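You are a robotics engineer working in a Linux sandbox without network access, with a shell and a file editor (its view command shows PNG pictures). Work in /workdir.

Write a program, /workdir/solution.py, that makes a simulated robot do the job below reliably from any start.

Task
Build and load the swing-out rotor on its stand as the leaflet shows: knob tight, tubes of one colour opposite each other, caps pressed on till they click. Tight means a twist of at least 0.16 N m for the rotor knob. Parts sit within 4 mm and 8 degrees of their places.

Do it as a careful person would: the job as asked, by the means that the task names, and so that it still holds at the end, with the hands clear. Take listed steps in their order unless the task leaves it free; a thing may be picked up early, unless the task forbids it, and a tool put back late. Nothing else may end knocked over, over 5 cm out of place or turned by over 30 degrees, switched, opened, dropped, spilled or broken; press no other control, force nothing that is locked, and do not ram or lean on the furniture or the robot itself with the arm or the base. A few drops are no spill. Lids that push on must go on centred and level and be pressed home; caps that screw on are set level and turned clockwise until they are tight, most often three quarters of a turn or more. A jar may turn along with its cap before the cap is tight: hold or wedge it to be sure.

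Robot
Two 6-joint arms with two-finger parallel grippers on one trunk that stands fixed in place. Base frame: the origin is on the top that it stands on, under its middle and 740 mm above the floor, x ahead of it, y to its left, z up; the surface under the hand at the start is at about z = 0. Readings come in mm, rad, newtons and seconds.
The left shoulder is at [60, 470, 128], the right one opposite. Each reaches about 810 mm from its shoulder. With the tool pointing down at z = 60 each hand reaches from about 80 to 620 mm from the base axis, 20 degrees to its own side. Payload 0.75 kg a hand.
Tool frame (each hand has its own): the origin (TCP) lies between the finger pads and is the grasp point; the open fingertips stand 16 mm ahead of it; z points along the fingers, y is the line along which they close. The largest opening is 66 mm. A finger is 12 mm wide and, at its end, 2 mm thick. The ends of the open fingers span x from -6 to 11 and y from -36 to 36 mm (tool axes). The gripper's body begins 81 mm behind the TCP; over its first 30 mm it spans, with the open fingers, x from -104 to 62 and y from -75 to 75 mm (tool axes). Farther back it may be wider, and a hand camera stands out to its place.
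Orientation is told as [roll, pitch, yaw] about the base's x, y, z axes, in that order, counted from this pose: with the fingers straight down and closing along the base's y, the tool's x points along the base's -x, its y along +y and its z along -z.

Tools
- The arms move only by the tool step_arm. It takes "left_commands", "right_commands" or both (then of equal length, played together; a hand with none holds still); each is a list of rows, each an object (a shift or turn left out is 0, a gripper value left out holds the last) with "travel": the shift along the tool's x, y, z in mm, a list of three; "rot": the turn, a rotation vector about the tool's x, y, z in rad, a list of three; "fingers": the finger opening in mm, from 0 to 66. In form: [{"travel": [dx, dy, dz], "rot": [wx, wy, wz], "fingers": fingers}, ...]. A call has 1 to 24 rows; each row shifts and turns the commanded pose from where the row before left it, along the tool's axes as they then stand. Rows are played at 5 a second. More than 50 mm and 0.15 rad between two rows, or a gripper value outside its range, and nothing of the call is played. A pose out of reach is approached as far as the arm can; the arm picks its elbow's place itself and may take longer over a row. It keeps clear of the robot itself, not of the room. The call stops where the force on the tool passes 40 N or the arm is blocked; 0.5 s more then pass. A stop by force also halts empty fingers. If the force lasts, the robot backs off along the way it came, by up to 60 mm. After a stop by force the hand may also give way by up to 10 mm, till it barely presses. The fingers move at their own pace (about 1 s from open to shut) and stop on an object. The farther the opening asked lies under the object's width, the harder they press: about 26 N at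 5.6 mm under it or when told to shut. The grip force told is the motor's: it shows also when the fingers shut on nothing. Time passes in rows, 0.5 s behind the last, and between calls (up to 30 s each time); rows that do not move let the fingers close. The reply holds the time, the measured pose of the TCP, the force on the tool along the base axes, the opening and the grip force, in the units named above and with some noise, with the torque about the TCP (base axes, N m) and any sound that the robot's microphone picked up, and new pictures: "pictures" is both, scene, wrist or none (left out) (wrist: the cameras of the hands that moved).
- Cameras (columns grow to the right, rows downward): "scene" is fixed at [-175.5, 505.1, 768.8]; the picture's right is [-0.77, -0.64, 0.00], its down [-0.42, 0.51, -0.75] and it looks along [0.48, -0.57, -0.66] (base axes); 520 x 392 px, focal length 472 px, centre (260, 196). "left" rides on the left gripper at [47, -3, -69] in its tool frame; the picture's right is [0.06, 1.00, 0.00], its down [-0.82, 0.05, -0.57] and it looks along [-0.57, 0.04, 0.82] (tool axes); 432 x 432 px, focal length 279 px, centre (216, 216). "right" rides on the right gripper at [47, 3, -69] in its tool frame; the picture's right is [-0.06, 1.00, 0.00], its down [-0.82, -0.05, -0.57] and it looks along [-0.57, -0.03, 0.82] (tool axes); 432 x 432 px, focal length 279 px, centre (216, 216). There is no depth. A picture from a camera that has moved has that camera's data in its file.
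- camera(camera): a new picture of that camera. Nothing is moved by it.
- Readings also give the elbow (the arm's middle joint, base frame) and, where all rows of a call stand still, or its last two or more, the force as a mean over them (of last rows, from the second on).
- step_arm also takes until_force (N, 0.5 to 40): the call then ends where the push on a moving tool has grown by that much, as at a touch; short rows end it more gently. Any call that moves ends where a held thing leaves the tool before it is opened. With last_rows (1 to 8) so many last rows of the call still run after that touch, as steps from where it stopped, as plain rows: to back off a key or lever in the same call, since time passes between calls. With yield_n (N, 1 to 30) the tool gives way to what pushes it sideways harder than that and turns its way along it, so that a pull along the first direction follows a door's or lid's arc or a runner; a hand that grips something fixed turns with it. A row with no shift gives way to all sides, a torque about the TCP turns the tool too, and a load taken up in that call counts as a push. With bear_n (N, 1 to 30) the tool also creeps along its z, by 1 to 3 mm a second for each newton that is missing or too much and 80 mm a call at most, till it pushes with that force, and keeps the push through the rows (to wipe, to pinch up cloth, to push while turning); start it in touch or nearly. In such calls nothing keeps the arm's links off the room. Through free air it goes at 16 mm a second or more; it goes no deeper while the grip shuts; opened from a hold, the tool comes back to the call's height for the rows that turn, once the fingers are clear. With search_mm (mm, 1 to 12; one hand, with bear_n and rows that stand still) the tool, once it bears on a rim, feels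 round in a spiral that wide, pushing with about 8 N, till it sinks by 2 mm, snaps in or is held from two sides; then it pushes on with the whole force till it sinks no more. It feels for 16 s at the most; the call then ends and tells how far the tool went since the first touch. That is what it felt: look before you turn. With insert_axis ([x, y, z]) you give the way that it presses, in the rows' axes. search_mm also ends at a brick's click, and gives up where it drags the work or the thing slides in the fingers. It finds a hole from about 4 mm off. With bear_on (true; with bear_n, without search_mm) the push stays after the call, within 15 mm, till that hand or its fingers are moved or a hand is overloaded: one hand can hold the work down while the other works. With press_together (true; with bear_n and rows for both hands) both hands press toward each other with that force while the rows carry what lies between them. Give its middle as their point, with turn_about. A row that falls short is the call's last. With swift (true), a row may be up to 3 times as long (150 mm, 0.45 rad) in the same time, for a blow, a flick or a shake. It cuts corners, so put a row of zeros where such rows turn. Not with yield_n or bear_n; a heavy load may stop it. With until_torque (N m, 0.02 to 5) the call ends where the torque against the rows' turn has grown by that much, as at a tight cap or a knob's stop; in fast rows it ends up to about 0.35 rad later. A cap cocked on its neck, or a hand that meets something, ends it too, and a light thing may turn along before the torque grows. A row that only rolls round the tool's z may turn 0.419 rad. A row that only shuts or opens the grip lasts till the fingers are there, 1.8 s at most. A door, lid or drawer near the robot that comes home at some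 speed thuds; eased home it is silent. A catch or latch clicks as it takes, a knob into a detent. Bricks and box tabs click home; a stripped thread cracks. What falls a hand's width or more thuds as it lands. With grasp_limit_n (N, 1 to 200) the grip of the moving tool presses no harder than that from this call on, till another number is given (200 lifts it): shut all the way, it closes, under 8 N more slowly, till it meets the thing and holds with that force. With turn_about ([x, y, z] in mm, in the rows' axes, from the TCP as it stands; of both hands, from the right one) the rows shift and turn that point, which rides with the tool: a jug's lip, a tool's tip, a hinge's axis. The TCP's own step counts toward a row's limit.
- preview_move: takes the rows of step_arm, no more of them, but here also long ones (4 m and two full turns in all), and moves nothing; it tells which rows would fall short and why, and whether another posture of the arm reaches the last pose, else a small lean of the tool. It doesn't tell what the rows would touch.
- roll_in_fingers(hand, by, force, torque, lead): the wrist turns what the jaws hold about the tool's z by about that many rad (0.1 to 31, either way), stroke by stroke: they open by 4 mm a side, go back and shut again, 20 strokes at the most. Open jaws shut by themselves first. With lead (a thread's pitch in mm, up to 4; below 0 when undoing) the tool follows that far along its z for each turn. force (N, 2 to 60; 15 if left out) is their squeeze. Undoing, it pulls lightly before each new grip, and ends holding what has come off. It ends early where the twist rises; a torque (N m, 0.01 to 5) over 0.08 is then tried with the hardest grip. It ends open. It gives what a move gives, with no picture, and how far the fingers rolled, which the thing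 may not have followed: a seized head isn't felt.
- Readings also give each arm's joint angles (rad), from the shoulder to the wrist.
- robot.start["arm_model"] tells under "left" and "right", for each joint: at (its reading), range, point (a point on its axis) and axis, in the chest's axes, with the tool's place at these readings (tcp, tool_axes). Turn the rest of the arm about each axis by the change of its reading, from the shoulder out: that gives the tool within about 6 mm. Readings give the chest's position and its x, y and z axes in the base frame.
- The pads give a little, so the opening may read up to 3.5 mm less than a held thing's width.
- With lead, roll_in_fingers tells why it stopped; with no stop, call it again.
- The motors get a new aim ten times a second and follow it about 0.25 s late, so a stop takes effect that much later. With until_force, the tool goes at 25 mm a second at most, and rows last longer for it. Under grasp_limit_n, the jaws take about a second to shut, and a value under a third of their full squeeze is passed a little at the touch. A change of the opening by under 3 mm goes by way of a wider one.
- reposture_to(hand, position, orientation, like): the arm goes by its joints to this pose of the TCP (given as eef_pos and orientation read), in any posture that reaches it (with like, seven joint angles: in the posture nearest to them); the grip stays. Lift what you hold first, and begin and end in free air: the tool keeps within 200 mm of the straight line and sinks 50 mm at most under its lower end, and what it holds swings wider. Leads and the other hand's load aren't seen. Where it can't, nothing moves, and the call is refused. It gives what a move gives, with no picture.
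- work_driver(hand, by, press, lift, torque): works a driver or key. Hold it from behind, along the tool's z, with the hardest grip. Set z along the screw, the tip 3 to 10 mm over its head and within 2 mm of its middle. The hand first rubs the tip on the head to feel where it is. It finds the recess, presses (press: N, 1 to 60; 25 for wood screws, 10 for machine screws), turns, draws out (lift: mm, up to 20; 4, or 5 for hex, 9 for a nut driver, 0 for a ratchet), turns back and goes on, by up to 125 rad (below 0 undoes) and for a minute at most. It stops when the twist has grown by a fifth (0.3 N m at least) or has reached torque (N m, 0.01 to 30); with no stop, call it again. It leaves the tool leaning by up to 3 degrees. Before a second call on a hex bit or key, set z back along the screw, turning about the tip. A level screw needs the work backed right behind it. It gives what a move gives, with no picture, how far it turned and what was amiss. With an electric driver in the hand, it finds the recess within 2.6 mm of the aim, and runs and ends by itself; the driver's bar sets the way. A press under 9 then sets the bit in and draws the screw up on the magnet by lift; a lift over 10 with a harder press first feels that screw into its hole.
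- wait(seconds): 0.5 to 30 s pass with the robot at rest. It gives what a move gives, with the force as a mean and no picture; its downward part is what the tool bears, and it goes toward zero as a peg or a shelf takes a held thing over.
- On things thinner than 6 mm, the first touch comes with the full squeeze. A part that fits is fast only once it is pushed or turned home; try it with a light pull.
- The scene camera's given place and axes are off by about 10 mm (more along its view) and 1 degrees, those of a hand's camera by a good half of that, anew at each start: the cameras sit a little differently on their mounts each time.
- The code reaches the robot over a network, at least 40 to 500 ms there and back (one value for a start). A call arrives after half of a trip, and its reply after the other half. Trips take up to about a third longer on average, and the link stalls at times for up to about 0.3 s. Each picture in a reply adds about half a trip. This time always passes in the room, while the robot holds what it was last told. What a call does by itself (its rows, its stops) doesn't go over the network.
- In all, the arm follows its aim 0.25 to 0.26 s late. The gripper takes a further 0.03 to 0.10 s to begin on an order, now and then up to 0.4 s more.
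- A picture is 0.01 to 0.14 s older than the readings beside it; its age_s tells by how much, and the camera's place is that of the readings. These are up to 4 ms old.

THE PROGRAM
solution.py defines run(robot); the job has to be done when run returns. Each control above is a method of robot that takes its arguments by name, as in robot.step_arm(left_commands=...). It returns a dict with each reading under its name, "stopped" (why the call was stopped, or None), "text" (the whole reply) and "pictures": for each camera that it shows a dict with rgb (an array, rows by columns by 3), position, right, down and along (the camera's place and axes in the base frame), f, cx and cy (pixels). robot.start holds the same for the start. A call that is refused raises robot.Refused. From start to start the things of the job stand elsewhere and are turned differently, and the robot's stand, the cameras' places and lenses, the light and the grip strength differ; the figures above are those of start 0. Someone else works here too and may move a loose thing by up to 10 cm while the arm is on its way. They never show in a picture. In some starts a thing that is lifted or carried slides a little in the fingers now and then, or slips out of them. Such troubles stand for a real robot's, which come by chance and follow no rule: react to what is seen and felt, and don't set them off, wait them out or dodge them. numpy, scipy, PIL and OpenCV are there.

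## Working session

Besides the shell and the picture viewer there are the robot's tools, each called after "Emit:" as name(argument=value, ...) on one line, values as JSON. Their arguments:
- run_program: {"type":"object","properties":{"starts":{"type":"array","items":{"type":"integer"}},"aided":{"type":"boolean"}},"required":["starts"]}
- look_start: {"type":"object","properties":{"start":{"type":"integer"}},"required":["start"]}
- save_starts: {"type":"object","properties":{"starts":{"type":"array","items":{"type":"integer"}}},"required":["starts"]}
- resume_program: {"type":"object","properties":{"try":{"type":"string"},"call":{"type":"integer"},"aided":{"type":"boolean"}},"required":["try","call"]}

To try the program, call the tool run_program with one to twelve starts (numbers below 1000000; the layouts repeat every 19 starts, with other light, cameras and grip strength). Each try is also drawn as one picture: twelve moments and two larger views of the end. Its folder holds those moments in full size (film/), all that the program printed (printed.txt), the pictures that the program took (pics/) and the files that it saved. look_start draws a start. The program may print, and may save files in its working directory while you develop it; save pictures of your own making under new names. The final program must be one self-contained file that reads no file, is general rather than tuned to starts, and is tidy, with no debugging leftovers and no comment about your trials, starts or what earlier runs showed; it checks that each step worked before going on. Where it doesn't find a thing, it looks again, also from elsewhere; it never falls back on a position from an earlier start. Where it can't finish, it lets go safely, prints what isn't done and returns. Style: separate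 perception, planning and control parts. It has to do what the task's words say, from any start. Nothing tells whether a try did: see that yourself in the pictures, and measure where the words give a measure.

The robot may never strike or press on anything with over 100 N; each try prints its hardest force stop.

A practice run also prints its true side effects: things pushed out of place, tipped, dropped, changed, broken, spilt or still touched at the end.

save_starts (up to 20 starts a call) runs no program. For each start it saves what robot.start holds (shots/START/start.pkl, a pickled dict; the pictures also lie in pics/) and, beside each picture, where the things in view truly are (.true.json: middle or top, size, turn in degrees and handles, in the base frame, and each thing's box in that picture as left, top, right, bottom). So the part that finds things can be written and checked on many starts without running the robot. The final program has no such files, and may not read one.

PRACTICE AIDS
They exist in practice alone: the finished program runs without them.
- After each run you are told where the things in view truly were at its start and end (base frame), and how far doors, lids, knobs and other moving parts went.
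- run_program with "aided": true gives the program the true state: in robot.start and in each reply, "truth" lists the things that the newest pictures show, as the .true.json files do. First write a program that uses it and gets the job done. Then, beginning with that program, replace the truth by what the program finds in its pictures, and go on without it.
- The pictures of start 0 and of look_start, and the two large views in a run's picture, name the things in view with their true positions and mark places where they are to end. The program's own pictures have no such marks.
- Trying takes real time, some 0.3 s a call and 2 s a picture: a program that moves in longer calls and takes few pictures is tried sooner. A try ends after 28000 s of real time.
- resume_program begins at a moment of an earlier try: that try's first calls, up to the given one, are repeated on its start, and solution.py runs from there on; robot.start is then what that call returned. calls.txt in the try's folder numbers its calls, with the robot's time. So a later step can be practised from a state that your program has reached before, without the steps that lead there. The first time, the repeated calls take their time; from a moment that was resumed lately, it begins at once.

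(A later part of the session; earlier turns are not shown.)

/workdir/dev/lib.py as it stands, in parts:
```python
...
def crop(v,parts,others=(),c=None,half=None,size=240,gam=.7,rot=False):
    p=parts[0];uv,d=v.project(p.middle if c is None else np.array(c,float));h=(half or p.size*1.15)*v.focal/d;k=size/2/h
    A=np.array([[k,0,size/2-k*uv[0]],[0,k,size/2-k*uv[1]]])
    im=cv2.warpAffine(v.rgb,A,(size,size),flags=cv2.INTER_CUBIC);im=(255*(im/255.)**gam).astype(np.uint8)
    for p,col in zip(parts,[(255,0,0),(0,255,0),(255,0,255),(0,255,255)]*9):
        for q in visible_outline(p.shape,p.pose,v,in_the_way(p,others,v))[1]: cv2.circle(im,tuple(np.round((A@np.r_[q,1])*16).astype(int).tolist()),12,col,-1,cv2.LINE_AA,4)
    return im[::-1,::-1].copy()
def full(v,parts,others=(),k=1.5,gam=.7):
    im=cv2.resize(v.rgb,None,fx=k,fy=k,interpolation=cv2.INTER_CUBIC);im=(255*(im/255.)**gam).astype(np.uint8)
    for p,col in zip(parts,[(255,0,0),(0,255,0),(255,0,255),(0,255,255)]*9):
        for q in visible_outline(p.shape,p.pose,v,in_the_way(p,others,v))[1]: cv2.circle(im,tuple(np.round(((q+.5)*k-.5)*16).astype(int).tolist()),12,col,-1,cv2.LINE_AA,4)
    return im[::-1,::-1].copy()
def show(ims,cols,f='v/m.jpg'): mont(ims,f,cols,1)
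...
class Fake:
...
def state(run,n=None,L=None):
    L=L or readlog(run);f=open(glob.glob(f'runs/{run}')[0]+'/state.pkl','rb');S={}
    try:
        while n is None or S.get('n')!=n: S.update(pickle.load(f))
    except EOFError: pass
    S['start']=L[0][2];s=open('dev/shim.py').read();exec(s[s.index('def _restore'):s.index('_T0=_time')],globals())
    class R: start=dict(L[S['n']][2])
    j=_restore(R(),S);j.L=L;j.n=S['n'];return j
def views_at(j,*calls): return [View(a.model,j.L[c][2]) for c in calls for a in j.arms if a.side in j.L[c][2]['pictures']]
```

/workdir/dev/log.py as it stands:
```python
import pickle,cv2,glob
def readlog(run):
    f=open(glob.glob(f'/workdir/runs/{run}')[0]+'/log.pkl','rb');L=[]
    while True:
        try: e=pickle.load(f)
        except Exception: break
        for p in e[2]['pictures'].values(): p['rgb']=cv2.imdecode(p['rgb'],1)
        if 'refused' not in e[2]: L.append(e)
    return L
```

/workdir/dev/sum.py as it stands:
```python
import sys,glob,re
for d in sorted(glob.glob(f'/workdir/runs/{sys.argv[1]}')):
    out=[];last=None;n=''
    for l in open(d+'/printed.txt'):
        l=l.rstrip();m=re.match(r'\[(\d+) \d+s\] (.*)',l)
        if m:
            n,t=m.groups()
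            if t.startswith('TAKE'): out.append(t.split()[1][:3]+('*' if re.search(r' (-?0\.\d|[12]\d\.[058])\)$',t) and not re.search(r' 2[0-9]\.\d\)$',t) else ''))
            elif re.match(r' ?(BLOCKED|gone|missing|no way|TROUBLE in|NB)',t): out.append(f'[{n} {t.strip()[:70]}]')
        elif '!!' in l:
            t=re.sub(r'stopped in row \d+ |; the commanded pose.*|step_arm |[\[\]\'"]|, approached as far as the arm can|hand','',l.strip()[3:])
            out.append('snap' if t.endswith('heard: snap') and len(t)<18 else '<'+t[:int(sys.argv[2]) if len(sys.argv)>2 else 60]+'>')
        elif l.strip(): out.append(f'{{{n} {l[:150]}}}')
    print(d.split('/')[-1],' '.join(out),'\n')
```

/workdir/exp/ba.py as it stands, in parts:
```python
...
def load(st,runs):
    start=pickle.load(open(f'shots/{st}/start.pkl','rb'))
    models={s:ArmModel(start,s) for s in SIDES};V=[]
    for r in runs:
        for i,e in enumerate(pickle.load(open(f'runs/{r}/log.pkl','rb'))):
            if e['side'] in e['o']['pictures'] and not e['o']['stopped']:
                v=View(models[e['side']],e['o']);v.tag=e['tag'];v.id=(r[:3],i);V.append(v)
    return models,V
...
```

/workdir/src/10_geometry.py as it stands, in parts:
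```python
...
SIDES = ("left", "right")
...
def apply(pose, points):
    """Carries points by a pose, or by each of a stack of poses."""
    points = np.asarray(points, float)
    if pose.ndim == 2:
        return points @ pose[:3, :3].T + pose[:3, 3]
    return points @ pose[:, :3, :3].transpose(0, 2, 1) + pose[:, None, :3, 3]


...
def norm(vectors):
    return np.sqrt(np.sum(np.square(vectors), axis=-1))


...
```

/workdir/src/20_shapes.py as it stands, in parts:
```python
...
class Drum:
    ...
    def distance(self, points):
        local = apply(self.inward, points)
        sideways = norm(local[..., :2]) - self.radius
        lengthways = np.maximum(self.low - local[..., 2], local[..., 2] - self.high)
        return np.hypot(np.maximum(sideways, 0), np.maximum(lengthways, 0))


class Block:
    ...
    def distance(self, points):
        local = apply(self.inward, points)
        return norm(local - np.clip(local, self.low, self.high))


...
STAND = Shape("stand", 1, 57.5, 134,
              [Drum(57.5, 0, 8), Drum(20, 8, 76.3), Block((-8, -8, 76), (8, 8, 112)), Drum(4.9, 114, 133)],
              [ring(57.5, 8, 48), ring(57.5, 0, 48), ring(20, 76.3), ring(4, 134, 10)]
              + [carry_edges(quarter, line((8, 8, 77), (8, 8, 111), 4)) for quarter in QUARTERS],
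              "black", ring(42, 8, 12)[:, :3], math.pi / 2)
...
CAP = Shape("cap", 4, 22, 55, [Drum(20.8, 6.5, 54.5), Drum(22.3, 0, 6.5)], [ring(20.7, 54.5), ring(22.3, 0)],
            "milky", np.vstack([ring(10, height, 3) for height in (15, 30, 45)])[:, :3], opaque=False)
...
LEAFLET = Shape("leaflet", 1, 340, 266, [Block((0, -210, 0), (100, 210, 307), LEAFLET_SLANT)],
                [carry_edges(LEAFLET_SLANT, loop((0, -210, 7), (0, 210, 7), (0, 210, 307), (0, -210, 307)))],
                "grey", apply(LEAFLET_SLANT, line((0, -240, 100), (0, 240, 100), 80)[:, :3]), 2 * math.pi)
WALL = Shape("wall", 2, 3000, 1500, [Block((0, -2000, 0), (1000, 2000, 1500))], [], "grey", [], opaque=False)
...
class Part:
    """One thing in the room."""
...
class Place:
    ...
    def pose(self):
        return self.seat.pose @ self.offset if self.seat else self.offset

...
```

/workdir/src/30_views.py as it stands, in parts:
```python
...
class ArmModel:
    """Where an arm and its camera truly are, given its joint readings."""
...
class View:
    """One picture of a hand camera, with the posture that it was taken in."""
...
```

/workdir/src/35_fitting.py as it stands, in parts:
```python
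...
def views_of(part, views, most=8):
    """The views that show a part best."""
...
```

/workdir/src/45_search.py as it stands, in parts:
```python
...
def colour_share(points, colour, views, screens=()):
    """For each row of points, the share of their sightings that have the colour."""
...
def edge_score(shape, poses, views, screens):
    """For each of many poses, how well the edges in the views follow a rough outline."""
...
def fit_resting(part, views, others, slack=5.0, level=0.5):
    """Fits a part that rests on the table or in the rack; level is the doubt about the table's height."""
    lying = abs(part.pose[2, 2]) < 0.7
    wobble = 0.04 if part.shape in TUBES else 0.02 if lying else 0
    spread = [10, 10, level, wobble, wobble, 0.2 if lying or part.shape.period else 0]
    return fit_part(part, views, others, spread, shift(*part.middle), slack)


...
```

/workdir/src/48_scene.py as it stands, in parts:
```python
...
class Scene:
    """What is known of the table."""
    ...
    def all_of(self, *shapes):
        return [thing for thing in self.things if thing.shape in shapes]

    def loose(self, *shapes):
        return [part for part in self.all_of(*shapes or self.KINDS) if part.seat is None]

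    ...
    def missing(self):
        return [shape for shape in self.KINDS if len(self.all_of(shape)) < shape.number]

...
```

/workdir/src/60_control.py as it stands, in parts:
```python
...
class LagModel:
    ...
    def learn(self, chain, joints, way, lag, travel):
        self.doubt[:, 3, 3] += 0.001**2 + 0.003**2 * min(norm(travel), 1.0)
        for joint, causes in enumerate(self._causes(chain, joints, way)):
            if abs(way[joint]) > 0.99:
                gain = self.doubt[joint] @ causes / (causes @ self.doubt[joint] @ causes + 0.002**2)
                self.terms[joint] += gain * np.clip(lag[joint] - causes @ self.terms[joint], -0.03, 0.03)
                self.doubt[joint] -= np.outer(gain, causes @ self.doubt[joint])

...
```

Emit:
run_program(starts=[19,20,22,24,26,27,29,30,31,32,33,35])

```text
start 19: the program ran to its end; ended at 2592 s after 996 calls; force stops 0; side effects: none; picture: runs/016_start19/film.png
truly, at the start (base frame, mm): rotor middle [372.0, 229.0, 19.0], turned 86.0 degrees; brass collar middle [151.0, -215.0, 6.0], turned 15.0 degrees; rotor bucket middle [272.0, -359.0, 45.0], turned 0.0 degrees; tube adapter middle [559.0, -451.0, 50.0], turned 54.0 degrees; red sample tube middle [181.0, 251.0, 65.0], turned -69.0 degrees; rotor bucket middle [163.0, -43.0, 45.0], turned -141.0 degrees; tube adapter middle [380.0, -382.0, 50.0], turned -120.0 degrees; blue sample tube middle [211.0, 173.0, 65.0], turned -69.0 degrees; rotor bucket middle [418.0, -154.0, 45.0], turned -180.0 degrees; tube adapter middle [172.0, -347.0, 50.0], turned 158.0 degrees; red sample tube middle [196.0, 212.0, 65.0], turned -69.0 degrees; rotor bucket middle [332.0, -473.0, 45.0], turned 156.0 degrees; tube adapter middle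 [345.0, -298.0, 50.0], turned 108.0 degrees; blue sample tube middle [226.0, 133.0, 65.0], turned -69.0 degrees; rotor knob middle [237.0, -104.0, 14.0], turned -175.0 degrees; bucket cap middle [294.0, -175.0, 28.0], turned 21.0 degrees
truly, at the end (base frame, mm): rotor middle [347.0, -90.0, 95.0], turned 0.0 degrees; brass collar middle [347.0, -90.0, 120.0], turned 113.0 degrees; rotor bucket middle [275.0, -89.0, 65.0], turned 0.0 degrees; tube adapter middle [347.0, -18.0, 74.0], turned 142.0 degrees; red sample tube middle [346.0, -162.0, 90.0], turned 60.0 degrees; rotor bucket middle [347.0, -18.0, 65.0], turned -89.0 degrees; tube adapter middle [345.0, -161.0, 74.0], turned 46.0 degrees; blue sample tube middle [275.0, -89.0, 90.0], turned -109.0 degrees; rotor bucket middle [419.0, -91.0, 65.0], turned -180.0 degrees; tube adapter middle [419.0, -90.0, 74.0], turned -52.0 degrees; red sample tube middle [346.0, -18.0, 90.0], turned 118.0 degrees; rotor bucket middle [346.0, -162.0, 65.0], turned 90.0 degrees; tube adapter middle [275.0, -89.0, 74.0], turned 1.0 degrees; blue sample tube middle [419.0, -89.0, 90.0], turned -114.0 degrees; rotor knob middle [347.0, -90.0, 140.0], turned -174.0 degrees; bucket cap middle [275.0, -89.0, 130.0], turned -129.0 degrees

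start 20: the program ran to its end; ended at 1748 s after 668 calls; force stops 0; side effects: none; picture: runs/016_start20/film.png
truly, at the start (base frame, mm): rotor middle [351.0, 187.0, 19.0], turned -91.0 degrees; brass collar middle [293.0, -293.0, 6.0], turned -20.0 degrees; rotor bucket middle [327.0, -227.0, 45.0], turned 92.0 degrees; tube adapter middle [315.0, -387.0, 50.0], turned -141.0 degrees; red sample tube middle [137.0, 208.0, 65.0], turned -64.0 degrees; rotor bucket middle [159.0, -66.0, 45.0], turned -64.0 degrees; tube adapter middle [435.0, -70.0, 50.0], turned -81.0 degrees; blue sample tube middle [174.0, 133.0, 65.0], turned -64.0 degrees; rotor bucket middle [242.0, -53.0, 45.0], turned -151.0 degrees; tube adapter middle [378.0, -304.0, 50.0], turned -171.0 degrees; red sample tube middle [156.0, 171.0, 65.0], turned -64.0 degrees; rotor bucket middle [398.0, 26.0, 45.0], turned 143.0 degrees; tube adapter middle [246.0, -179.0, 50.0], turned -95.0 degrees; blue sample tube middle [193.0, 95.0, 65.0], turned -64.0 degrees; rotor knob middle [75.0, -185.0, 14.0], turned 54.0 degrees; bucket cap middle [240.0, -384.0, 28.0], turned -180.0 degrees
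truly, at the end (base frame, mm): rotor middle [347.0, -90.0, 95.0], turned 1.0 degrees; brass collar middle [347.0, -90.0, 120.0], turned 85.0 degrees; rotor bucket middle [275.0, -90.0, 65.0], turned -178.0 degrees; tube adapter middle [347.0, -18.0, 74.0], turned 166.0 degrees; red sample tube middle [348.0, -18.0, 90.0], turned -44.0 degrees; rotor bucket middle [346.0, -17.0, 65.0], turned -88.0 degrees; tube adapter middle [275.0, -90.0, 74.0], turned -171.0 degrees; blue sample tube middle [420.0, -87.0, 90.0], turned -97.0 degrees; rotor bucket middle [419.0, -87.0, 65.0], turned 2.0 degrees; tube adapter middle [419.0, -87.0, 74.0], turned 68.0 degrees; red sample tube middle [351.0, -164.0, 90.0], turned -48.0 degrees; rotor bucket middle [349.0, -162.0, 65.0], turned -88.0 degrees; tube adapter middle [350.0, -163.0, 74.0], turned 134.0 degrees; blue sample tube middle [275.0, -91.0, 90.0], turned -58.0 degrees; rotor knob middle [347.0, -90.0, 140.0], turned -163.0 degrees; bucket cap middle [346.0, -17.0, 130.0], turned 94.0 degrees

start 22: the program ran to its end; ended at 1400 s after 750 calls; force stops 0; side effects: none; picture: runs/016_start22/film.png
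truly, at the start (base frame, mm): rotor middle [416.0, 113.0, 19.0], turned 174.0 degrees; brass collar middle [163.0, -44.0, 6.0], turned -115.0 degrees; rotor bucket middle [318.0, -574.0, 45.0], turned -46.0 degrees; tube adapter middle [357.0, -215.0, 50.0], turned 84.0 degrees; red sample tube middle [218.0, 162.0, 65.0], turned -109.0 degrees; rotor bucket middle [105.0, -259.0, 45.0], turned 1.0 degrees; tube adapter middle [486.0, -322.0, 50.0], turned -64.0 degrees; blue sample tube middle [191.0, 83.0, 65.0], turned -109.0 degrees; rotor bucket middle [447.0, -74.0, 45.0], turned 141.0 degrees; tube adapter middle [472.0, -205.0, 50.0], turned 160.0 degrees; red sample tube middle [204.0, 123.0, 65.0], turned -109.0 degrees; rotor bucket middle [258.0, -167.0, 45.0], turned 102.0 degrees; tube adapter middle [399.0, -298.0, 50.0], turned -19.0 degrees; blue sample tube middle [177.0, 43.0, 65.0], turned -109.0 degrees; rotor knob middle [173.0, -177.0, 14.0], turned -54.0 degrees; bucket cap middle [292.0, -386.0, 28.0], turned 136.0 degrees
truly, at the end (base frame, mm): rotor middle [397.0, -140.0, 95.0], turned 88.0 degrees; brass collar middle [397.0, -140.0, 120.0], turned -162.0 degrees; rotor bucket middle [468.0, -144.0, 65.0], turned 177.0 degrees; tube adapter middle [401.0, -67.0, 74.0], turned 111.0 degrees; red sample tube middle [400.0, -68.0, 90.0], turned -37.0 degrees; rotor bucket middle [325.0, -136.0, 65.0], turned -2.0 degrees; tube adapter middle [468.0, -145.0, 74.0], turned -36.0 degrees; blue sample tube middle [325.0, -136.0, 90.0], turned -113.0 degrees; rotor bucket middle [393.0, -211.0, 65.0], turned -92.0 degrees; tube adapter middle [393.0, -210.0, 74.0], turned 22.0 degrees; red sample tube middle [393.0, -209.0, 90.0],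 turned -113.0 degrees; rotor bucket middle [401.0, -68.0, 65.0], turned -92.0 degrees; tube adapter middle [325.0, -136.0, 74.0], turned 12.0 degrees; blue sample tube middle [468.0, -144.0, 90.0], turned -128.0 degrees; rotor knob middle [397.0, -140.0, 140.0], turned 80.0 degrees; bucket cap middle [325.0, -136.0, 130.0], turned -106.0 degrees

start 24: the program ran to its end; ended at 1766 s after 621 calls; force stops 0; side effects: none; picture: runs/016_start24/film.png
truly, at the start (base frame, mm): rotor middle [350.0, 176.0, 19.0], turned 83.0 degrees; brass collar middle [132.0, -323.0, 6.0], turned -74.0 degrees; rotor bucket middle [382.0, -253.0, 45.0], turned -30.0 degrees; tube adapter middle [216.0, -54.0, 50.0], turned 23.0 degrees; red sample tube middle [136.0, 146.0, 65.0], turned -59.0 degrees; rotor bucket middle [196.0, -143.0, 45.0], turned 96.0 degrees; tube adapter middle [615.0, -384.0, 50.0], turned 15.0 degrees; blue sample tube middle [179.0, 74.0, 65.0], turned -59.0 degrees; rotor bucket middle [410.0, -349.0, 45.0], turned -85.0 degrees; tube adapter middle [63.0, -274.0, 50.0], turned 126.0 degrees; red sample tube middle [158.0, 110.0, 65.0], turned -59.0 degrees; rotor bucket middle [359.0, 3.0, 45.0], turned 105.0 degrees; tube adapter middle [497.0, -363.0, 50.0], turned 98.0 degrees; blue sample tube middle [201.0, 38.0, 65.0], turned -59.0 degrees; rotor knob middle [334.0, -361.0, 14.0], turned -71.0 degrees; bucket cap middle [204.0, -345.0, 28.0], turned -96.0 degrees
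truly, at the end (base frame, mm): rotor middle [347.0, -90.0, 95.0], turned -177.0 degrees; brass collar middle [347.0, -90.0, 120.0], turned -141.0 degrees; rotor bucket middle [342.0, -17.0, 65.0], turned 93.0 degrees; tube adapter middle [350.0, -163.0, 74.0], turned -3.0 degrees; red sample tube middle [340.0, -17.0, 90.0], turned 3.0 degrees; rotor bucket middle [350.0, -162.0, 65.0], turned -87.0 degrees; tube adapter middle [420.0, -85.0, 74.0], turned 56.0 degrees; blue sample tube middle [420.0, -84.0, 90.0], turned -86.0 degrees; rotor bucket middle [419.0, -85.0, 65.0], turned -177.0 degrees; tube adapter middle [341.0, -17.0, 74.0], turned 2.0 degrees; red sample tube middle [349.0, -163.0, 90.0], turned -88.0 degrees; rotor bucket middle [276.0, -95.0, 65.0], turned -177.0 degrees; tube adapter middle [275.0, -95.0, 74.0], turned 141.0 degrees; blue sample tube middle [275.0, -96.0, 90.0], turned -74.0 degrees; rotor knob middle [347.0, -90.0, 140.0], turned 77.0 degrees; bucket cap middle [342.0, -17.0, 130.0], turned 163.0 degrees

start 26: the program ran to its end; ended at 2824 s after 725 calls; force stops 0; side effects: none; picture: runs/016_start26/film.png
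truly, at the start (base frame, mm): rotor middle [431.0, 236.0, 19.0], turned 95.0 degrees; brass collar middle [334.0, -6.0, 6.0], turned 40.0 degrees; rotor bucket middle [142.0, -167.0, 45.0], turned -123.0 degrees; tube adapter middle [224.0, -232.0, 50.0], turned 33.0 degrees; red sample tube middle [208.0, 242.0, 65.0], turned -60.0 degrees; rotor bucket middle [217.0, 42.0, 45.0], turned -34.0 degrees; tube adapter middle [395.0, -244.0, 50.0], turned -138.0 degrees; blue sample tube middle [250.0, 169.0, 65.0], turned -60.0 degrees; rotor bucket middle [271.0, -99.0, 45.0], turned -74.0 degrees; tube adapter middle [350.0, -164.0, 50.0], turned -28.0 degrees; red sample tube middle [229.0, 206.0, 65.0], turned -60.0 degrees; rotor bucket middle [232.0, -169.0, 45.0], turned 97.0 degrees; tube adapter middle [318.0, -321.0, 50.0], turned 163.0 degrees; blue sample tube middle [271.0, 133.0, 65.0], turned -60.0 degrees; rotor knob middle [407.0, 25.0, 14.0], turned 123.0 degrees; bucket cap middle [291.0, -463.0, 28.0], turned 21.0 degrees
truly, at the end (base frame, mm): rotor middle [431.0, 236.0, 19.0], turned 95.0 degrees; brass collar middle [334.0, -6.0, 6.0], turned 40.0 degrees; rotor bucket middle [142.0, -167.0, 45.0], turned -123.0 degrees; tube adapter middle [224.0, -232.0, 50.0], turned 33.0 degrees; red sample tube middle [208.0, 242.0, 65.0], turned -60.0 degrees; rotor bucket middle [217.0, 42.0, 45.0], turned -34.0 degrees; tube adapter middle [395.0, -244.0, 50.0], turned -138.0 degrees; blue sample tube middle [250.0, 169.0, 65.0], turned -60.0 degrees; rotor bucket middle [271.0, -99.0, 45.0], turned -74.0 degrees; tube adapter middle [350.0, -164.0, 50.0], turned -28.0 degrees; red sample tube middle [229.0, 206.0, 65.0], turned -60.0 degrees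; rotor bucket middle [232.0, -169.0, 45.0], turned 97.0 degrees; tube adapter middle [318.0, -321.0, 50.0], turned 163.0 degrees; blue sample tube middle [271.0, 133.0, 65.0], turned -60.0 degrees; rotor knob middle [407.0, 25.0, 14.0], turned 123.0 degrees; bucket cap middle [291.0, -463.0, 28.0], turned 21.0 degrees

start 27: the program ran to its end; ended at 2376 s after 1435 calls; force stops 0; side effects: none; picture: runs/016_start27/film.png
truly, at the start (base frame, mm): rotor middle [289.0, 91.0, 19.0], turned 84.0 degrees; brass collar middle [226.0, -40.0, 6.0], turned -3.0 degrees; rotor bucket middle [374.0, -89.0, 45.0], turned -108.0 degrees; tube adapter middle [242.0, -288.0, 50.0], turned 25.0 degrees; red sample tube middle [48.0, 194.0, 65.0], turned -55.0 degrees; rotor bucket middle [115.0, -24.0, 45.0], turned 96.0 degrees; tube adapter middle [236.0, -409.0, 50.0], turned -151.0 degrees; blue sample tube middle [96.0, 125.0, 65.0], turned -55.0 degrees; rotor bucket middle [120.0, -267.0, 45.0], turned -129.0 degrees; tube adapter middle [218.0, -201.0, 50.0], turned 13.0 degrees; red sample tube middle [72.0, 160.0, 65.0], turned -55.0 degrees; rotor bucket middle [329.0, -299.0, 45.0], turned 31.0 degrees; tube adapter middle [230.0, -487.0, 50.0], turned -125.0 degrees; blue sample tube middle [120.0, 91.0, 65.0], turned -55.0 degrees; rotor knob middle [36.0, -89.0, 14.0], turned -5.0 degrees; bucket cap middle [478.0, -347.0, 28.0], turned 156.0 degrees
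truly, at the end (base frame, mm): rotor middle [298.0, -90.0, 95.0], turned 90.0 degrees; brass collar middle [297.0, -90.0, 120.0], turned 59.0 degrees; rotor bucket middle [124.0, -153.0, 45.0], turned -161.0 degrees; tube adapter middle [242.0, -288.0, 50.0], turned 25.0 degrees; red sample tube middle [48.0, 194.0, 65.0], turned -55.0 degrees; rotor bucket middle [128.0, -39.0, 45.0], turned 35.0 degrees; tube adapter middle [236.0, -409.0, 50.0], turned -151.0 degrees; blue sample tube middle [96.0, 125.0, 65.0], turned -55.0 degrees; rotor bucket middle [120.0, -267.0, 45.0], turned -129.0 degrees; tube adapter middle [218.0, -201.0, 50.0], turned 13.0 degrees; red sample tube middle [72.0, 160.0, 65.0], turned -55.0 degrees; rotor bucket middle [329.0, -299.0, 45.0], turned 31.0 degrees; tube adapter middle [230.0, -487.0, 50.0], turned -125.0 degrees; blue sample tube middle [120.0, 91.0, 65.0], turned -55.0 degrees; rotor knob middle [36.0, -89.0, 14.0], turned -5.0 degrees; bucket cap middle [478.0, -347.0, 28.0], turned 156.0 degrees

start 29: the program ran to its end; ended at 1293 s after 631 calls; force stops 0; side effects: none; picture: runs/016_start29/film.png
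truly, at the start (base frame, mm): rotor middle [414.0, 173.0, 19.0], turned -88.0 degrees; brass collar middle [308.0, -6.0, 6.0], turned 4.0 degrees; rotor bucket middle [406.0, -6.0, 45.0], turned -35.0 degrees; tube adapter middle [222.0, -97.0, 50.0], turned 141.0 degrees; red sample tube middle [282.0, 202.0, 65.0], turned -119.0 degrees; rotor bucket middle [448.0, -346.0, 45.0], turned -117.0 degrees; tube adapter middle [231.0, -238.0, 50.0], turned 0.0 degrees; blue sample tube middle [241.0, 129.0, 65.0], turned -119.0 degrees; rotor bucket middle [379.0, -195.0, 45.0], turned -147.0 degrees; tube adapter middle [279.0, -375.0, 50.0], turned -8.0 degrees; red sample tube middle [262.0, 166.0, 65.0], turned -119.0 degrees; rotor bucket middle [441.0, -438.0, 45.0], turned 63.0 degrees; tube adapter middle [292.0, -282.0, 50.0], turned 168.0 degrees; blue sample tube middle [220.0, 93.0, 65.0], turned -119.0 degrees; rotor knob middle [474.0, -254.0, 14.0], turned 166.0 degrees; bucket cap middle [147.0, -281.0, 28.0], turned -73.0 degrees
truly, at the end (base frame, mm): rotor middle [397.0, -90.0, 95.0], turned 1.0 degrees; brass collar middle [397.0, -90.0, 120.0], turned 113.0 degrees; rotor bucket middle [468.0, -87.0, 65.0], turned -178.0 degrees; tube adapter middle [468.0, -87.0, 74.0], turned 177.0 degrees; red sample tube middle [394.0, -16.0, 90.0], turned -58.0 degrees; rotor bucket middle [395.0, -18.0, 65.0], turned -89.0 degrees; tube adapter middle [398.0, -162.0, 74.0], turned -135.0 degrees; blue sample tube middle [467.0, -87.0, 90.0], turned -161.0 degrees; rotor bucket middle [399.0, -162.0, 65.0], turned 90.0 degrees; tube adapter middle [395.0, -17.0, 74.0], turned -53.0 degrees; red sample tube middle [397.0, -162.0, 90.0], turned 151.0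 degrees; rotor bucket middle [324.0, -92.0, 65.0], turned -179.0 degrees; tube adapter middle [325.0, -92.0, 74.0], turned -56.0 degrees; blue sample tube middle [326.0, -93.0, 90.0], turned -149.0 degrees; rotor knob middle [397.0, -90.0, 140.0], turned -69.0 degrees; bucket cap middle [395.0, -18.0, 130.0], turned 169.0 degrees

start 30: the program ran to its end; ended at 1382 s after 636 calls; force stops 0; side effects: none; picture: runs/016_start30/film.png
truly, at the start (base frame, mm): rotor middle [410.0, 159.0, 19.0], turned -173.0 degrees; brass collar middle [262.0, -56.0, 6.0], turned -100.0 degrees; rotor bucket middle [169.0, -46.0, 45.0], turned 101.0 degrees; tube adapter middle [628.0, -386.0, 50.0], turned -107.0 degrees; red sample tube middle [263.0, 162.0, 65.0], turned -90.0 degrees; rotor bucket middle [329.0, -323.0, 45.0], turned -54.0 degrees; tube adapter middle [405.0, -349.0, 50.0], turned -19.0 degrees; blue sample tube middle [263.0, 78.0, 65.0], turned -90.0 degrees; rotor bucket middle [433.0, -30.0, 45.0], turned -154.0 degrees; tube adapter middle [389.0, -449.0, 50.0], turned 75.0 degrees; red sample tube middle [263.0, 120.0, 65.0], turned -90.0 degrees; rotor bucket middle [428.0, -210.0, 45.0], turned -136.0 degrees; tube adapter middle [209.0, -439.0, 50.0], turned 108.0 degrees; blue sample tube middle [263.0, 36.0, 65.0], turned -90.0 degrees; rotor knob middle [165.0, 61.0, 14.0], turned -60.0 degrees; bucket cap middle [299.0, -244.0, 28.0], turned -9.0 degrees
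truly, at the end (base frame, mm): rotor middle [397.0, -140.0, 95.0], turned -91.0 degrees; brass collar middle [397.0, -140.0, 120.0], turned -71.0 degrees; rotor bucket middle [398.0, -68.0, 65.0], turned -91.0 degrees; tube adapter middle [469.0, -141.0, 74.0], turned -154.0 degrees; red sample tube middle [393.0, -211.0, 90.0], turned 174.0 degrees; rotor bucket middle [469.0, -142.0, 65.0], turned 179.0 degrees; tube adapter middle [394.0, -212.0, 74.0], turned 135.0 degrees; blue sample tube middle [469.0, -141.0, 90.0], turned -125.0 degrees; rotor bucket middle [325.0, -138.0, 65.0], turned 179.0 degrees; tube adapter middle [326.0, -138.0, 74.0], turned -119.0 degrees; red sample tube middle [397.0, -68.0, 90.0], turned -120.0 degrees; rotor bucket middle [394.0, -212.0, 65.0], turned 88.0 degrees; tube adapter middle [398.0, -68.0, 74.0], turned 32.0 degrees; blue sample tube middle [326.0, -137.0, 90.0], turned -105.0 degrees; rotor knob middle [397.0, -140.0, 140.0], turned -26.0 degrees; bucket cap middle [469.0, -142.0, 130.0], turned 91.0 degrees

start 31: the program did not end by itself; ended at 127 s after 71 calls; force stops 0; side effects: none; picture: runs/016_start31/film.png
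truly, at the start (base frame, mm): rotor middle [414.0, 132.0, 19.0], turned -92.0 degrees; brass collar middle [137.0, 214.0, 6.0], turned 61.0 degrees; rotor bucket middle [374.0, -27.0, 45.0], turned 120.0 degrees; tube adapter middle [183.0, -57.0, 50.0], turned 108.0 degrees; red sample tube middle [265.0, 177.0, 65.0], turned -84.0 degrees; rotor bucket middle [394.0, -322.0, 45.0], turned 0.0 degrees; tube adapter middle [295.0, -241.0, 50.0], turned -154.0 degrees; blue sample tube middle [274.0, 93.0, 65.0], turned -84.0 degrees; rotor bucket middle [229.0, -455.0, 45.0], turned 168.0 degrees; tube adapter middle [181.0, -540.0, 50.0], turned -21.0 degrees; red sample tube middle [269.0, 135.0, 65.0], turned -84.0 degrees; rotor bucket middle [141.0, -255.0, 45.0], turned 30.0 degrees; tube adapter middle [212.0, -341.0, 50.0], turned -151.0 degrees; blue sample tube middle [279.0, 51.0, 65.0], turned -84.0 degrees; rotor knob middle [288.0, -126.0, 14.0], turned -14.0 degrees; bucket cap middle [356.0, -438.0, 28.0], turned -91.0 degrees
truly, at the end (base frame, mm): rotor middle [414.0, 132.0, 19.0], turned -92.0 degrees; brass collar middle [137.0, 214.0, 6.0], turned 61.0 degrees; rotor bucket middle [374.0, -27.0, 45.0], turned 120.0 degrees; tube adapter middle [183.0, -57.0, 50.0], turned 108.0 degrees; red sample tube middle [265.0, 177.0, 65.0], turned -84.0 degrees; rotor bucket middle [394.0, -322.0, 45.0], turned 0.0 degrees; tube adapter middle [295.0, -241.0, 50.0], turned -154.0 degrees; blue sample tube middle [274.0, 93.0, 65.0], turned -84.0 degrees; rotor bucket middle [229.0, -455.0, 45.0], turned 168.0 degrees; tube adapter middle [181.0, -540.0, 50.0], turned -21.0 degrees; red sample tube middle [269.0, 135.0, 65.0], turned -84.0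 degrees; rotor bucket middle [141.0, -255.0, 45.0], turned 30.0 degrees; tube adapter middle [212.0, -341.0, 50.0], turned -151.0 degrees; blue sample tube middle [279.0, 51.0, 65.0], turned -84.0 degrees; rotor knob middle [288.0, -126.0, 14.0], turned -14.0 degrees; bucket cap middle [356.0, -438.0, 28.0], turned -91.0 degrees

start 32: the program ran to its end; ended at 2171 s after 778 calls; force stops 0; side effects: none; picture: runs/016_start32/film.png
truly, at the start (base frame, mm): rotor middle [424.0, 33.0, 19.0], turned -92.0 degrees; brass collar middle [386.0, -263.0, 6.0], turned -43.0 degrees; rotor bucket middle [472.0, -231.0, 45.0], turned 93.0 degrees; tube adapter middle [265.0, -298.0, 50.0], turned 29.0 degrees; red sample tube middle [235.0, 109.0, 65.0], turned -80.0 degrees; rotor bucket middle [118.0, -138.0, 45.0], turned 173.0 degrees; tube adapter middle [343.0, -468.0, 50.0], turned -14.0 degrees; blue sample tube middle [250.0, 26.0, 65.0], turned -80.0 degrees; rotor bucket middle [224.0, -481.0, 45.0], turned -124.0 degrees; tube adapter middle [564.0, -546.0, 50.0], turned 114.0 degrees; red sample tube middle [243.0, 68.0, 65.0], turned -80.0 degrees; rotor bucket middle [324.0, -355.0, 45.0], turned -92.0 degrees; tube adapter middle [461.0, -318.0, 50.0], turned 62.0 degrees; blue sample tube middle [257.0, -15.0, 65.0], turned -80.0 degrees; rotor knob middle [288.0, -197.0, 14.0], turned -139.0 degrees; bucket cap middle [345.0, -576.0, 28.0], turned 42.0 degrees
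truly, at the end (base frame, mm): rotor middle [397.0, -190.0, 95.0], turned -89.0 degrees; brass collar middle [397.0, -190.0, 120.0], turned -45.0 degrees; rotor bucket middle [397.0, -261.0, 65.0], turned 91.0 degrees; tube adapter middle [468.0, -189.0, 74.0], turned -104.0 degrees; red sample tube middle [393.0, -120.0, 90.0], turned -110.0 degrees; rotor bucket middle [469.0, -189.0, 65.0], turned 1.0 degrees; tube adapter middle [326.0, -190.0, 74.0], turned 148.0 degrees; blue sample tube middle [469.0, -189.0, 90.0], turned -126.0 degrees; rotor bucket middle [325.0, -190.0, 65.0], turned 1.0 degrees; tube adapter middle [397.0, -261.0, 74.0], turned -92.0 degrees; red sample tube middle [397.0, -262.0, 90.0], turned -125.0 degrees; rotor bucket middle [394.0, -118.0, 65.0], turned -89.0 degrees; tube adapter middle [394.0, -119.0, 74.0], turned -144.0 degrees; blue sample tube middle [327.0, -190.0, 90.0], turned -91.0 degrees; rotor knob middle [397.0, -190.0, 140.0], turned -144.0 degrees; bucket cap middle [397.0, -261.0, 130.0], turned -32.0 degrees

start 33: the program ran to its end; ended at 2028 s after 971 calls; force stops 0; side effects: none; picture: runs/016_start33/film.png
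truly, at the start (base frame, mm): rotor middle [353.0, 148.0, 19.0], turned -85.0 degrees; brass collar middle [290.0, -2.0, 6.0], turned -98.0 degrees; rotor bucket middle [104.0, -96.0, 45.0], turned 143.0 degrees; tube adapter middle [264.0, -77.0, 50.0], turned 7.0 degrees; red sample tube middle [114.0, 176.0, 65.0], turned -57.0 degrees; rotor bucket middle [223.0, -435.0, 45.0], turned 14.0 degrees; tube adapter middle [356.0, -412.0, 50.0], turned -148.0 degrees; blue sample tube middle [160.0, 106.0, 65.0], turned -57.0 degrees; rotor bucket middle [53.0, -290.0, 45.0], turned -51.0 degrees; tube adapter middle [414.0, -131.0, 50.0], turned -37.0 degrees; red sample tube middle [137.0, 141.0, 65.0], turned -57.0 degrees; rotor bucket middle [419.0, -353.0, 45.0], turned -175.0 degrees; tube adapter middle [411.0, -56.0, 50.0], turned 111.0 degrees; blue sample tube middle [183.0, 70.0, 65.0], turned -57.0 degrees; rotor knob middle [273.0, -188.0, 14.0], turned 122.0 degrees; bucket cap middle [353.0, -175.0, 28.0], turned -7.0 degrees
truly, at the end (base frame, mm): rotor middle [347.0, -90.0, 95.0], turned -179.0 degrees; brass collar middle [347.0, -90.0, 120.0], turned -101.0 degrees; rotor bucket middle [275.0, -90.0, 65.0], turned 0.0 degrees; tube adapter middle [420.0, -89.0, 74.0], turned -112.0 degrees; red sample tube middle [347.0, -17.0, 90.0], turned -77.0 degrees; rotor bucket middle [346.0, -162.0, 65.0], turned 90.0 degrees; tube adapter middle [276.0, -90.0, 74.0], turned 170.0 degrees; blue sample tube middle [420.0, -89.0, 90.0], turned -91.0 degrees; rotor bucket middle [419.0, -89.0, 65.0], turned -179.0 degrees; tube adapter middle [346.0, -163.0, 74.0], turned 83.0 degrees; red sample tube middle [345.0, -163.0, 90.0], turned -120.0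 degrees; rotor bucket middle [347.0, -18.0, 65.0], turned 91.0 degrees; tube adapter middle [347.0, -18.0, 74.0], turned -40.0 degrees; blue sample tube middle [276.0, -90.0, 90.0], turned -104.0 degrees; rotor knob middle [347.0, -90.0, 140.0], turned -13.0 degrees; bucket cap middle [275.0, -90.0, 130.0], turned 51.0 degrees

start 35: the program ran to its end; ended at 2253 s after 1107 calls; force stops 0; side effects: none; picture: runs/016_start35/film.png
truly, at the start (base frame, mm): rotor middle [471.0, 183.0, 19.0], turned 100.0 degrees; brass collar middle [282.0, -229.0, 6.0], turned 127.0 degrees; rotor bucket middle [86.0, -142.0, 45.0], turned 84.0 degrees; tube adapter middle [319.0, -159.0, 50.0], turned 79.0 degrees; red sample tube middle [245.0, 215.0, 65.0], turned -58.0 degrees; rotor bucket middle [217.0, -245.0, 45.0], turned 177.0 degrees; tube adapter middle [254.0, -556.0, 50.0], turned -98.0 degrees; blue sample tube middle [290.0, 144.0, 65.0], turned -58.0 degrees; rotor bucket middle [479.0, 27.0, 45.0], turned 158.0 degrees; tube adapter middle [469.0, -98.0, 50.0], turned -156.0 degrees; red sample tube middle [267.0, 179.0, 65.0], turned -58.0 degrees; rotor bucket middle [265.0, -328.0, 45.0], turned -141.0 degrees; tube adapter middle [543.0, -461.0, 50.0], turned 27.0 degrees; blue sample tube middle [312.0, 108.0, 65.0], turned -58.0 degrees; rotor knob middle [399.0, -42.0, 14.0], turned -34.0 degrees; bucket cap middle [452.0, -547.0, 28.0], turned -135.0 degrees
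truly, at the end (base frame, mm): rotor middle [397.0, -140.0, 95.0], turned 92.0 degrees; brass collar middle [397.0, -140.0, 120.0], turned 84.0 degrees; rotor bucket middle [468.0, -138.0, 65.0], turned 3.0 degrees; tube adapter middle [468.0, -138.0, 74.0], turned -173.0 degrees; red sample tube middle [392.0, -66.0, 90.0], turned 2.0 degrees; rotor bucket middle [326.0, -143.0, 65.0], turned -178.0 degrees; tube adapter middle [398.0, -212.0, 74.0], turned -21.0 degrees; blue sample tube middle [327.0, -143.0, 90.0], turned -129.0 degrees; rotor bucket middle [392.0, -68.0, 65.0], turned 93.0 degrees; tube adapter middle [326.0, -143.0, 74.0], turned 136.0 degrees; red sample tube middle [397.0, -212.0, 90.0], turned -148.0 degrees; rotor bucket middle [399.0, -212.0, 65.0], turned -88.0 degrees; tube adapter middle [392.0, -67.0, 74.0], turned 88.0 degrees; blue sample tube middle [467.0, -138.0, 90.0], turned -83.0 degrees; rotor knob middle [397.0, -140.0, 140.0], turned 164.0 degrees; bucket cap middle [452.0, -547.0, 28.0], turned -135.0 degrees
```

```bash
cd /workdir; python dev/sum.py '016*' 70 | cut -c1-900; tail -c 600 runs/016_start31/printed.txt; ls runs/016_start31
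```

```text
016_start19 buc* cap* kno* rot col kno <226 (right ): the torque grew by the amount asked> buc buc buc buc ada ada ada ada red [453 TROUBLE in hand the red tube has turned too far in the fingers] {464 Trouble: the red tube did not stay where it was put} [533 gone blue tube (214.5 173.8 64.5) 0.43 384] [533 gone red tube (187.8 254.7 65.2) 0.23 177] blu blu red* red {605 Trouble: the red tube is not where it was} [674 gone red tube (201.3 211.1 64.5) 0.26 339] red red* red [738 BLOCKED] [747 BLOCKED] {771 Trouble: the red tube does not sit right} [840 gone red tube (349.8 -160.9 89.8) 0.42 269] red* red cap snap cap snap cap snap cap snap {994 The rotor is built and loaded.} {994 real 2478 cpu 329} 

016_start20 ada* buc* buc* rot col kno <227 (right ): the torque grew by the amount asked> buc buc buc buc ada ada ada ada red blu blu red cap snap cap [581 BLOCKED] snap cap snap cap snap {666 The rotor is built and loaded.} {666 real 1900 cpu 221} 

016_start22 ada* ada* buc* rot col kno <226 (right ): the torque grew by the amount asked> buc buc buc [309 TROUBLE in hand the bucket has turned too far in the fingers] {320 Trouble: the bucket has turned too far in the fingers} buc buc ada ada ada ada red blu blu red cap snap cap snap cap snap cap snap {748 The rotor is built and loaded.} {748 real 1653 cpu 225} 

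016_start24 buc* rot col kno <186 (right ): the torque grew by the amount asked> buc buc buc buc ada ada ada ada red blu blu red cap snap cap snap cap snap cap snap {619 The rotor is built and loaded.} {619 real 1793 cpu 203} 

016_start26 [71 missing ['cap']] [77 missing ['cap']] [84 missing ['cap']] [90 missing ['cap']] [96 missing ['cap']] [96 no way; parking the other arm] [97 no way; parking the other arm] [98 no way; parking the other arm] [99 missing ['cap']] {106 Trouble: not found: cap} [175 missing ['cap']] [181 missing ['cap']] [187 missing ['cap']] [193 missing ['cap']] [193 no way; parking the other arm] [194 no way; parking the other arm] [195 no way; parking the other arm] [196 missing ['cap']] [202 missing ['cap']] {208 Trouble: not found: cap} [277 missing ['cap']] [283 missing ['cap']] [289 missing ['cap']] [295 missing ['cap']] [295 no way; parking the other arm] [296 no way; parking the other arm] [297 no way; parking the other arm] [298 missing ['cap']] [304 missing ['cap']] {310 Trouble: not found: cap} [379 missing ['cap']] [385 missing ['cap']] [391 missing ['cap']] [397 missing ['cap']]

016_start27 buc* cap* col* rot [150 BLOCKED] col buc* buc* buc* buc* buc* buc* buc* buc* buc* buc* buc* buc* buc* buc* buc* buc* buc* buc* buc* buc* buc* buc* buc* buc* buc* buc* buc* buc* buc* buc* buc* buc* buc* buc* buc* buc* buc* buc* buc* buc* buc* buc* buc* buc* buc* buc* buc* buc* buc* buc* buc* buc* buc* buc* buc* buc* buc* buc* buc* buc* buc* buc* buc* buc* buc* {1433 Not done: 1 x knob not in place; 4 x bucket not in place; 4 x adapter not in place; 2 x blue tube not in place; 2 x red tube not in place; 4 x cap not} {1433 real 2400 cpu 412} 

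016_start29 buc* buc* rot col kno <204 (right ): the torque grew by the amount asked> buc buc buc buc ada ada ada ada red blu blu red cap snap cap snap cap snap cap snap {629 The rotor is built and loaded.} {629 real 1549 cpu 210} 

016_start30 buc* buc* rot col kno <202 (right ): the torque grew by the amount asked> buc buc buc buc ada ada ada ada red blu blu red cap snap cap snap cap snap cap snap {634 The rotor is built and loaded.} {634 real 1625 cpu 214} 

016_start31  

016_start32 [71 missing ['cap']] [77 missing ['cap']] [77 no way; parking the other arm] [78 no way; parking the other arm] [79 no way; parking the other arm] [80 missing ['cap']] [86 missing ['cap']] [92 missing ['cap']] [98 missing ['cap']] [98 no way; parking the other arm] [99 no way; parking the other arm] [100 no way; parking the other arm] {101 Trouble: not found: cap} [170 missing ['cap']] [176 missing ['cap']] [182 missing ['cap']] [182 no way; parking the other arm] [183 no way; parking the other arm] [184 no way; parking the other arm] [185 missing ['cap']] [191 missing ['cap']] buc* kno* col* rot col kno <352 (right ): the torque grew by the amount asked> buc buc buc buc ada ada ada ada blu red red blu cap snap cap snap cap snap cap snap {776 The rotor is built and loaded.} {776 real 2395 cpu 404} 

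016_start33 ada* ada* ada* cap* col* {160 Trouble: the fingers missed the collar} [232 gone collar (289.0 -0.3 6.0) 0.08 471] col* rot col kno* <311 (right ): the held thing left the tool> {311 Trouble: the knob slipped out of the fingers} [384 gone knob (274.3 -186.2 43.2) 0.33 361] kno* kno <448 (right ): the torque grew by the amount asked> buc [471 TROUBLE in hand the bucket has turned too far in the fingers] {482 Trouble: the bucket has turned too far in the fingers} buc buc buc buc ada ada ada ada red blu blu red cap snap cap snap cap snap cap snap {969 The rotor is built and loaded.} {969 real 2034 cpu 276} 

016_start35 ada* ada* cap* kno* rot [166 BLOCKED] [173 BLOCKED] [180 BLOCKED] [187 BLOCKED] col kno <274 (right ): the torque grew by the amount asked> buc [297 TROUBLE in hand the bucket has turned too far in the fingers] {309 Trouble: the bucket has turned too far in the fingers} buc buc buc buc ada ada ada ada red blu blu red cap {680 Trouble: the cap is not where it was} [749 gone cap (297.3 -479.3 26.9) 0.15 380] cap snap cap <780 right  out of reach: row 1 (row 1: the arm would meet the robots b> <781 right  out of reach: row 5 (row 5: the arm would meet the robots b> {781 Trouble: the fingers did not get round the cap} cap <860 right  out of reach: row 3 (row 3: the arm would meet the robots b> <861 right  out of reach: row 3 (row 3: the arm would meet the robots b> {861 Trouble: the fingers did not get round the cap} cap <940 right  out of reach: row 3 (row 3: the arm would meet 

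calls.txt
film
film.png
log.pkl
pics
printed.txt
solution.py
state.pkl
```

```bash
cd /workdir && free -m; cat /sys/fs/cgroup/memory.max /sys/fs/cgroup/memory.events 2>/dev/null | tr '\n' ' '; tail -3 runs/016_start31/calls.txt | cut -c1-200; cat > /tmp/t1.py <<'E'
exec(open('/workdir/dev/lib.py').read())
import resource
def note(*a):pass
mem=lambda t:print(t,resource.getrusage(0).ru_maxrss//1024,'MB',round(time.process_time()))
L=readlog('016_start31');start=L[0][2];mem('log')
M={s:ArmModel(start,s) for s in SIDES}
V=[View(M[s],e[2]) for e in L[1:] for s in e[2]['pictures']];mem('views')
for n in ('calibrate','search','find_walls','find_leaflet'):
    def w(f,n):
        def g(*a,**k):
            r=f(*a,**k);mem(n+(a[0].name+a[1]+str(len(r)) if n=='search' else ''));return r
        return g
    globals()[n]=w(globals()[n],n)
sc=Scene(list(M.values()));sc.learn(V);mem('end');print([s.name for s in sc.missing()])
E
OMP_NUM_THREADS=1 python /tmp/t1.py | tr '\n' ';'
```

```text
               total        used        free      shared  buff/cache   available
Mem:            3984         360        3289          13         571        3624
Swap:              0           0           0
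69 123.1 s step_arm
70 123.9 s step_arm
71 127.0 s step_arm
log 110 MB 1;views 188 MB 1;calibrate 235 MB 5;searchstandupright1 358 MB 8;find_leaflet 358 MB 8;searchadapterupright4 358 MB 9;searchbucketupright4 358 MB 13;searchrotorupright0 448 MB 16;calibrate 448 MB 17;searchrotorupright0 451 MB 20;searchblue tubeupright2 451 MB 20;searchred tubeupright2 451 MB 21;searchcollarupright1 451 MB 22;searchknobupright1 451 MB 23;searchcapupright4 451 MB 24;calibrate 451 MB 25;find_leaflet 451 MB 26;find_walls 451 MB 26;searchrotorupright1 451 MB 30;end 451 MB 30;[];
```

```bash
cd /workdir && dmesg 2>/dev/null | grep -i -E "oom|killed" | tail -2; cat > /tmp/t1.py <<'E'
exec(open('/workdir/dev/lib.py').read())
def note(*a):pass
ims=[]
for run,lay in (('016_start26',7),('016_start32',13)):
    L=readlog(run);j=state(run,71,L);sc=j.scene
    V=views_at(j,*range(1,72))
    K=pickle.load(open(f'exp/k{lay}.pkl','rb'))[2]
    have=np.array([p.foot for p in sc.all_of(CAP)])
    for n,p in K:
        if n=='cap' and norm(have-p[:3,3]).min()>15:
            P=Part(CAP,p);vs=views_of(P,V);f=fit_resting(P,vs,sc.things);P.pose=f.pose
            print(run,P.foot,'support',f.support,f.evidence,'share',colour_share(apply(P.pose[None],CAP.colour_points),'milky',V,sc.all_of(LEAFLET)),'edge',edge_score(CAP,P.pose[None],V,sc.all_of(LEAFLET)),[ (t.shape.name,t.distance(P.foot+[0,0,8]).round()) for t in sc.things if t.distance(P.foot+[0,0,8])<60])
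            ims+=[crop(v,[P],sc.things,None,60,170) for v in vs]+[np.zeros((170,170,3),np.uint8)]*(8-len(vs))
show(ims,8)
E
OMP_NUM_THREADS=1 python /tmp/t1.py
```

```text
016_start32 [ 229.51 -560.99   -0.01] support 0.6000166628199121 218 share [0.43] edge [0.31] [('bucket', np.float64(59.0))]
016_start32 [ 344.77 -576.19   -0.3 ] support 0.6910193004222656 159 share [0.33] edge [0.31] []
```

View /workdir/v/m.jpg

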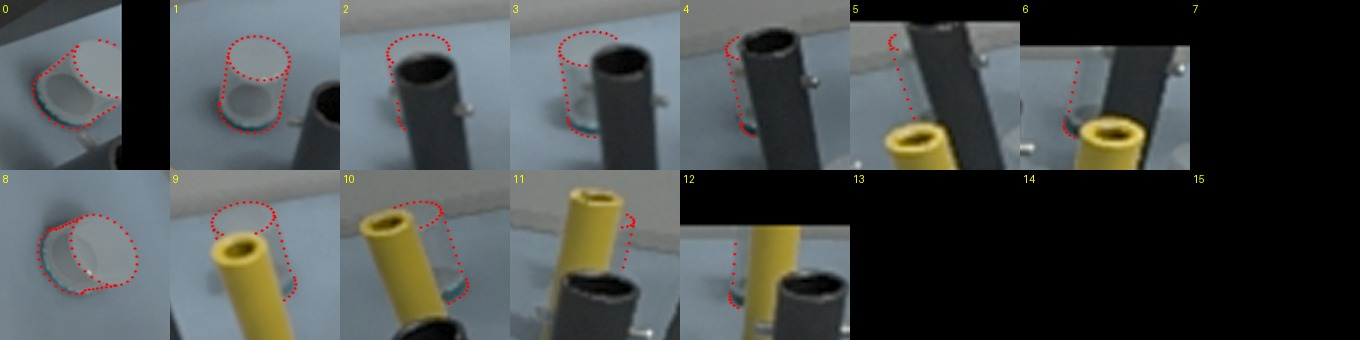

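```bash
cd /workdir && cat > /tmp/t1.py <<'E'
exec(open('/workdir/dev/lib.py').read())
def note(*a):pass
run,lay='016_start26',7
L=readlog(run);j=state(run,71,L);sc=j.scene
K=pickle.load(open(f'exp/k{lay}.pkl','rb'))[2]
print([p.foot for p in sc.all_of(CAP)],[p[:3,3] for n,p in K if n=='cap'],[(p.shape.name,p.foot) for p in sc.all_of(WALL,LEAFLET,STAND)])
V=views_at(j,*range(1,72));R=[v for v in V if v.model.side=='right'][:4]+views_at(j,*range(72,107))
show([full(v,sc.loose(),sc.things,.6) for v in R[:20]],5)
E
OMP_NUM_THREADS=1 python /tmp/t1.py
```

```text
[array([ 371.21, -485.67,   -0.48]), array([ 280.7 , -463.87,   -1.14]), array([ 205.65, -306.11,   -0.14])] [array([ 370.97, -484.59,   -0.79]), array([ 281.13, -462.31,   -0.72]), array([ 205.68, -305.17,    0.11])] [('stand', array([338.53, -89.69,   0.01])), ('leaflet', array([469.93, -91.27,  -0.  ])), ('wall', array([685.93, -91.95,  -0.  ])), ('wall', array([ 468.38, -583.27,   -0.  ]))]
```

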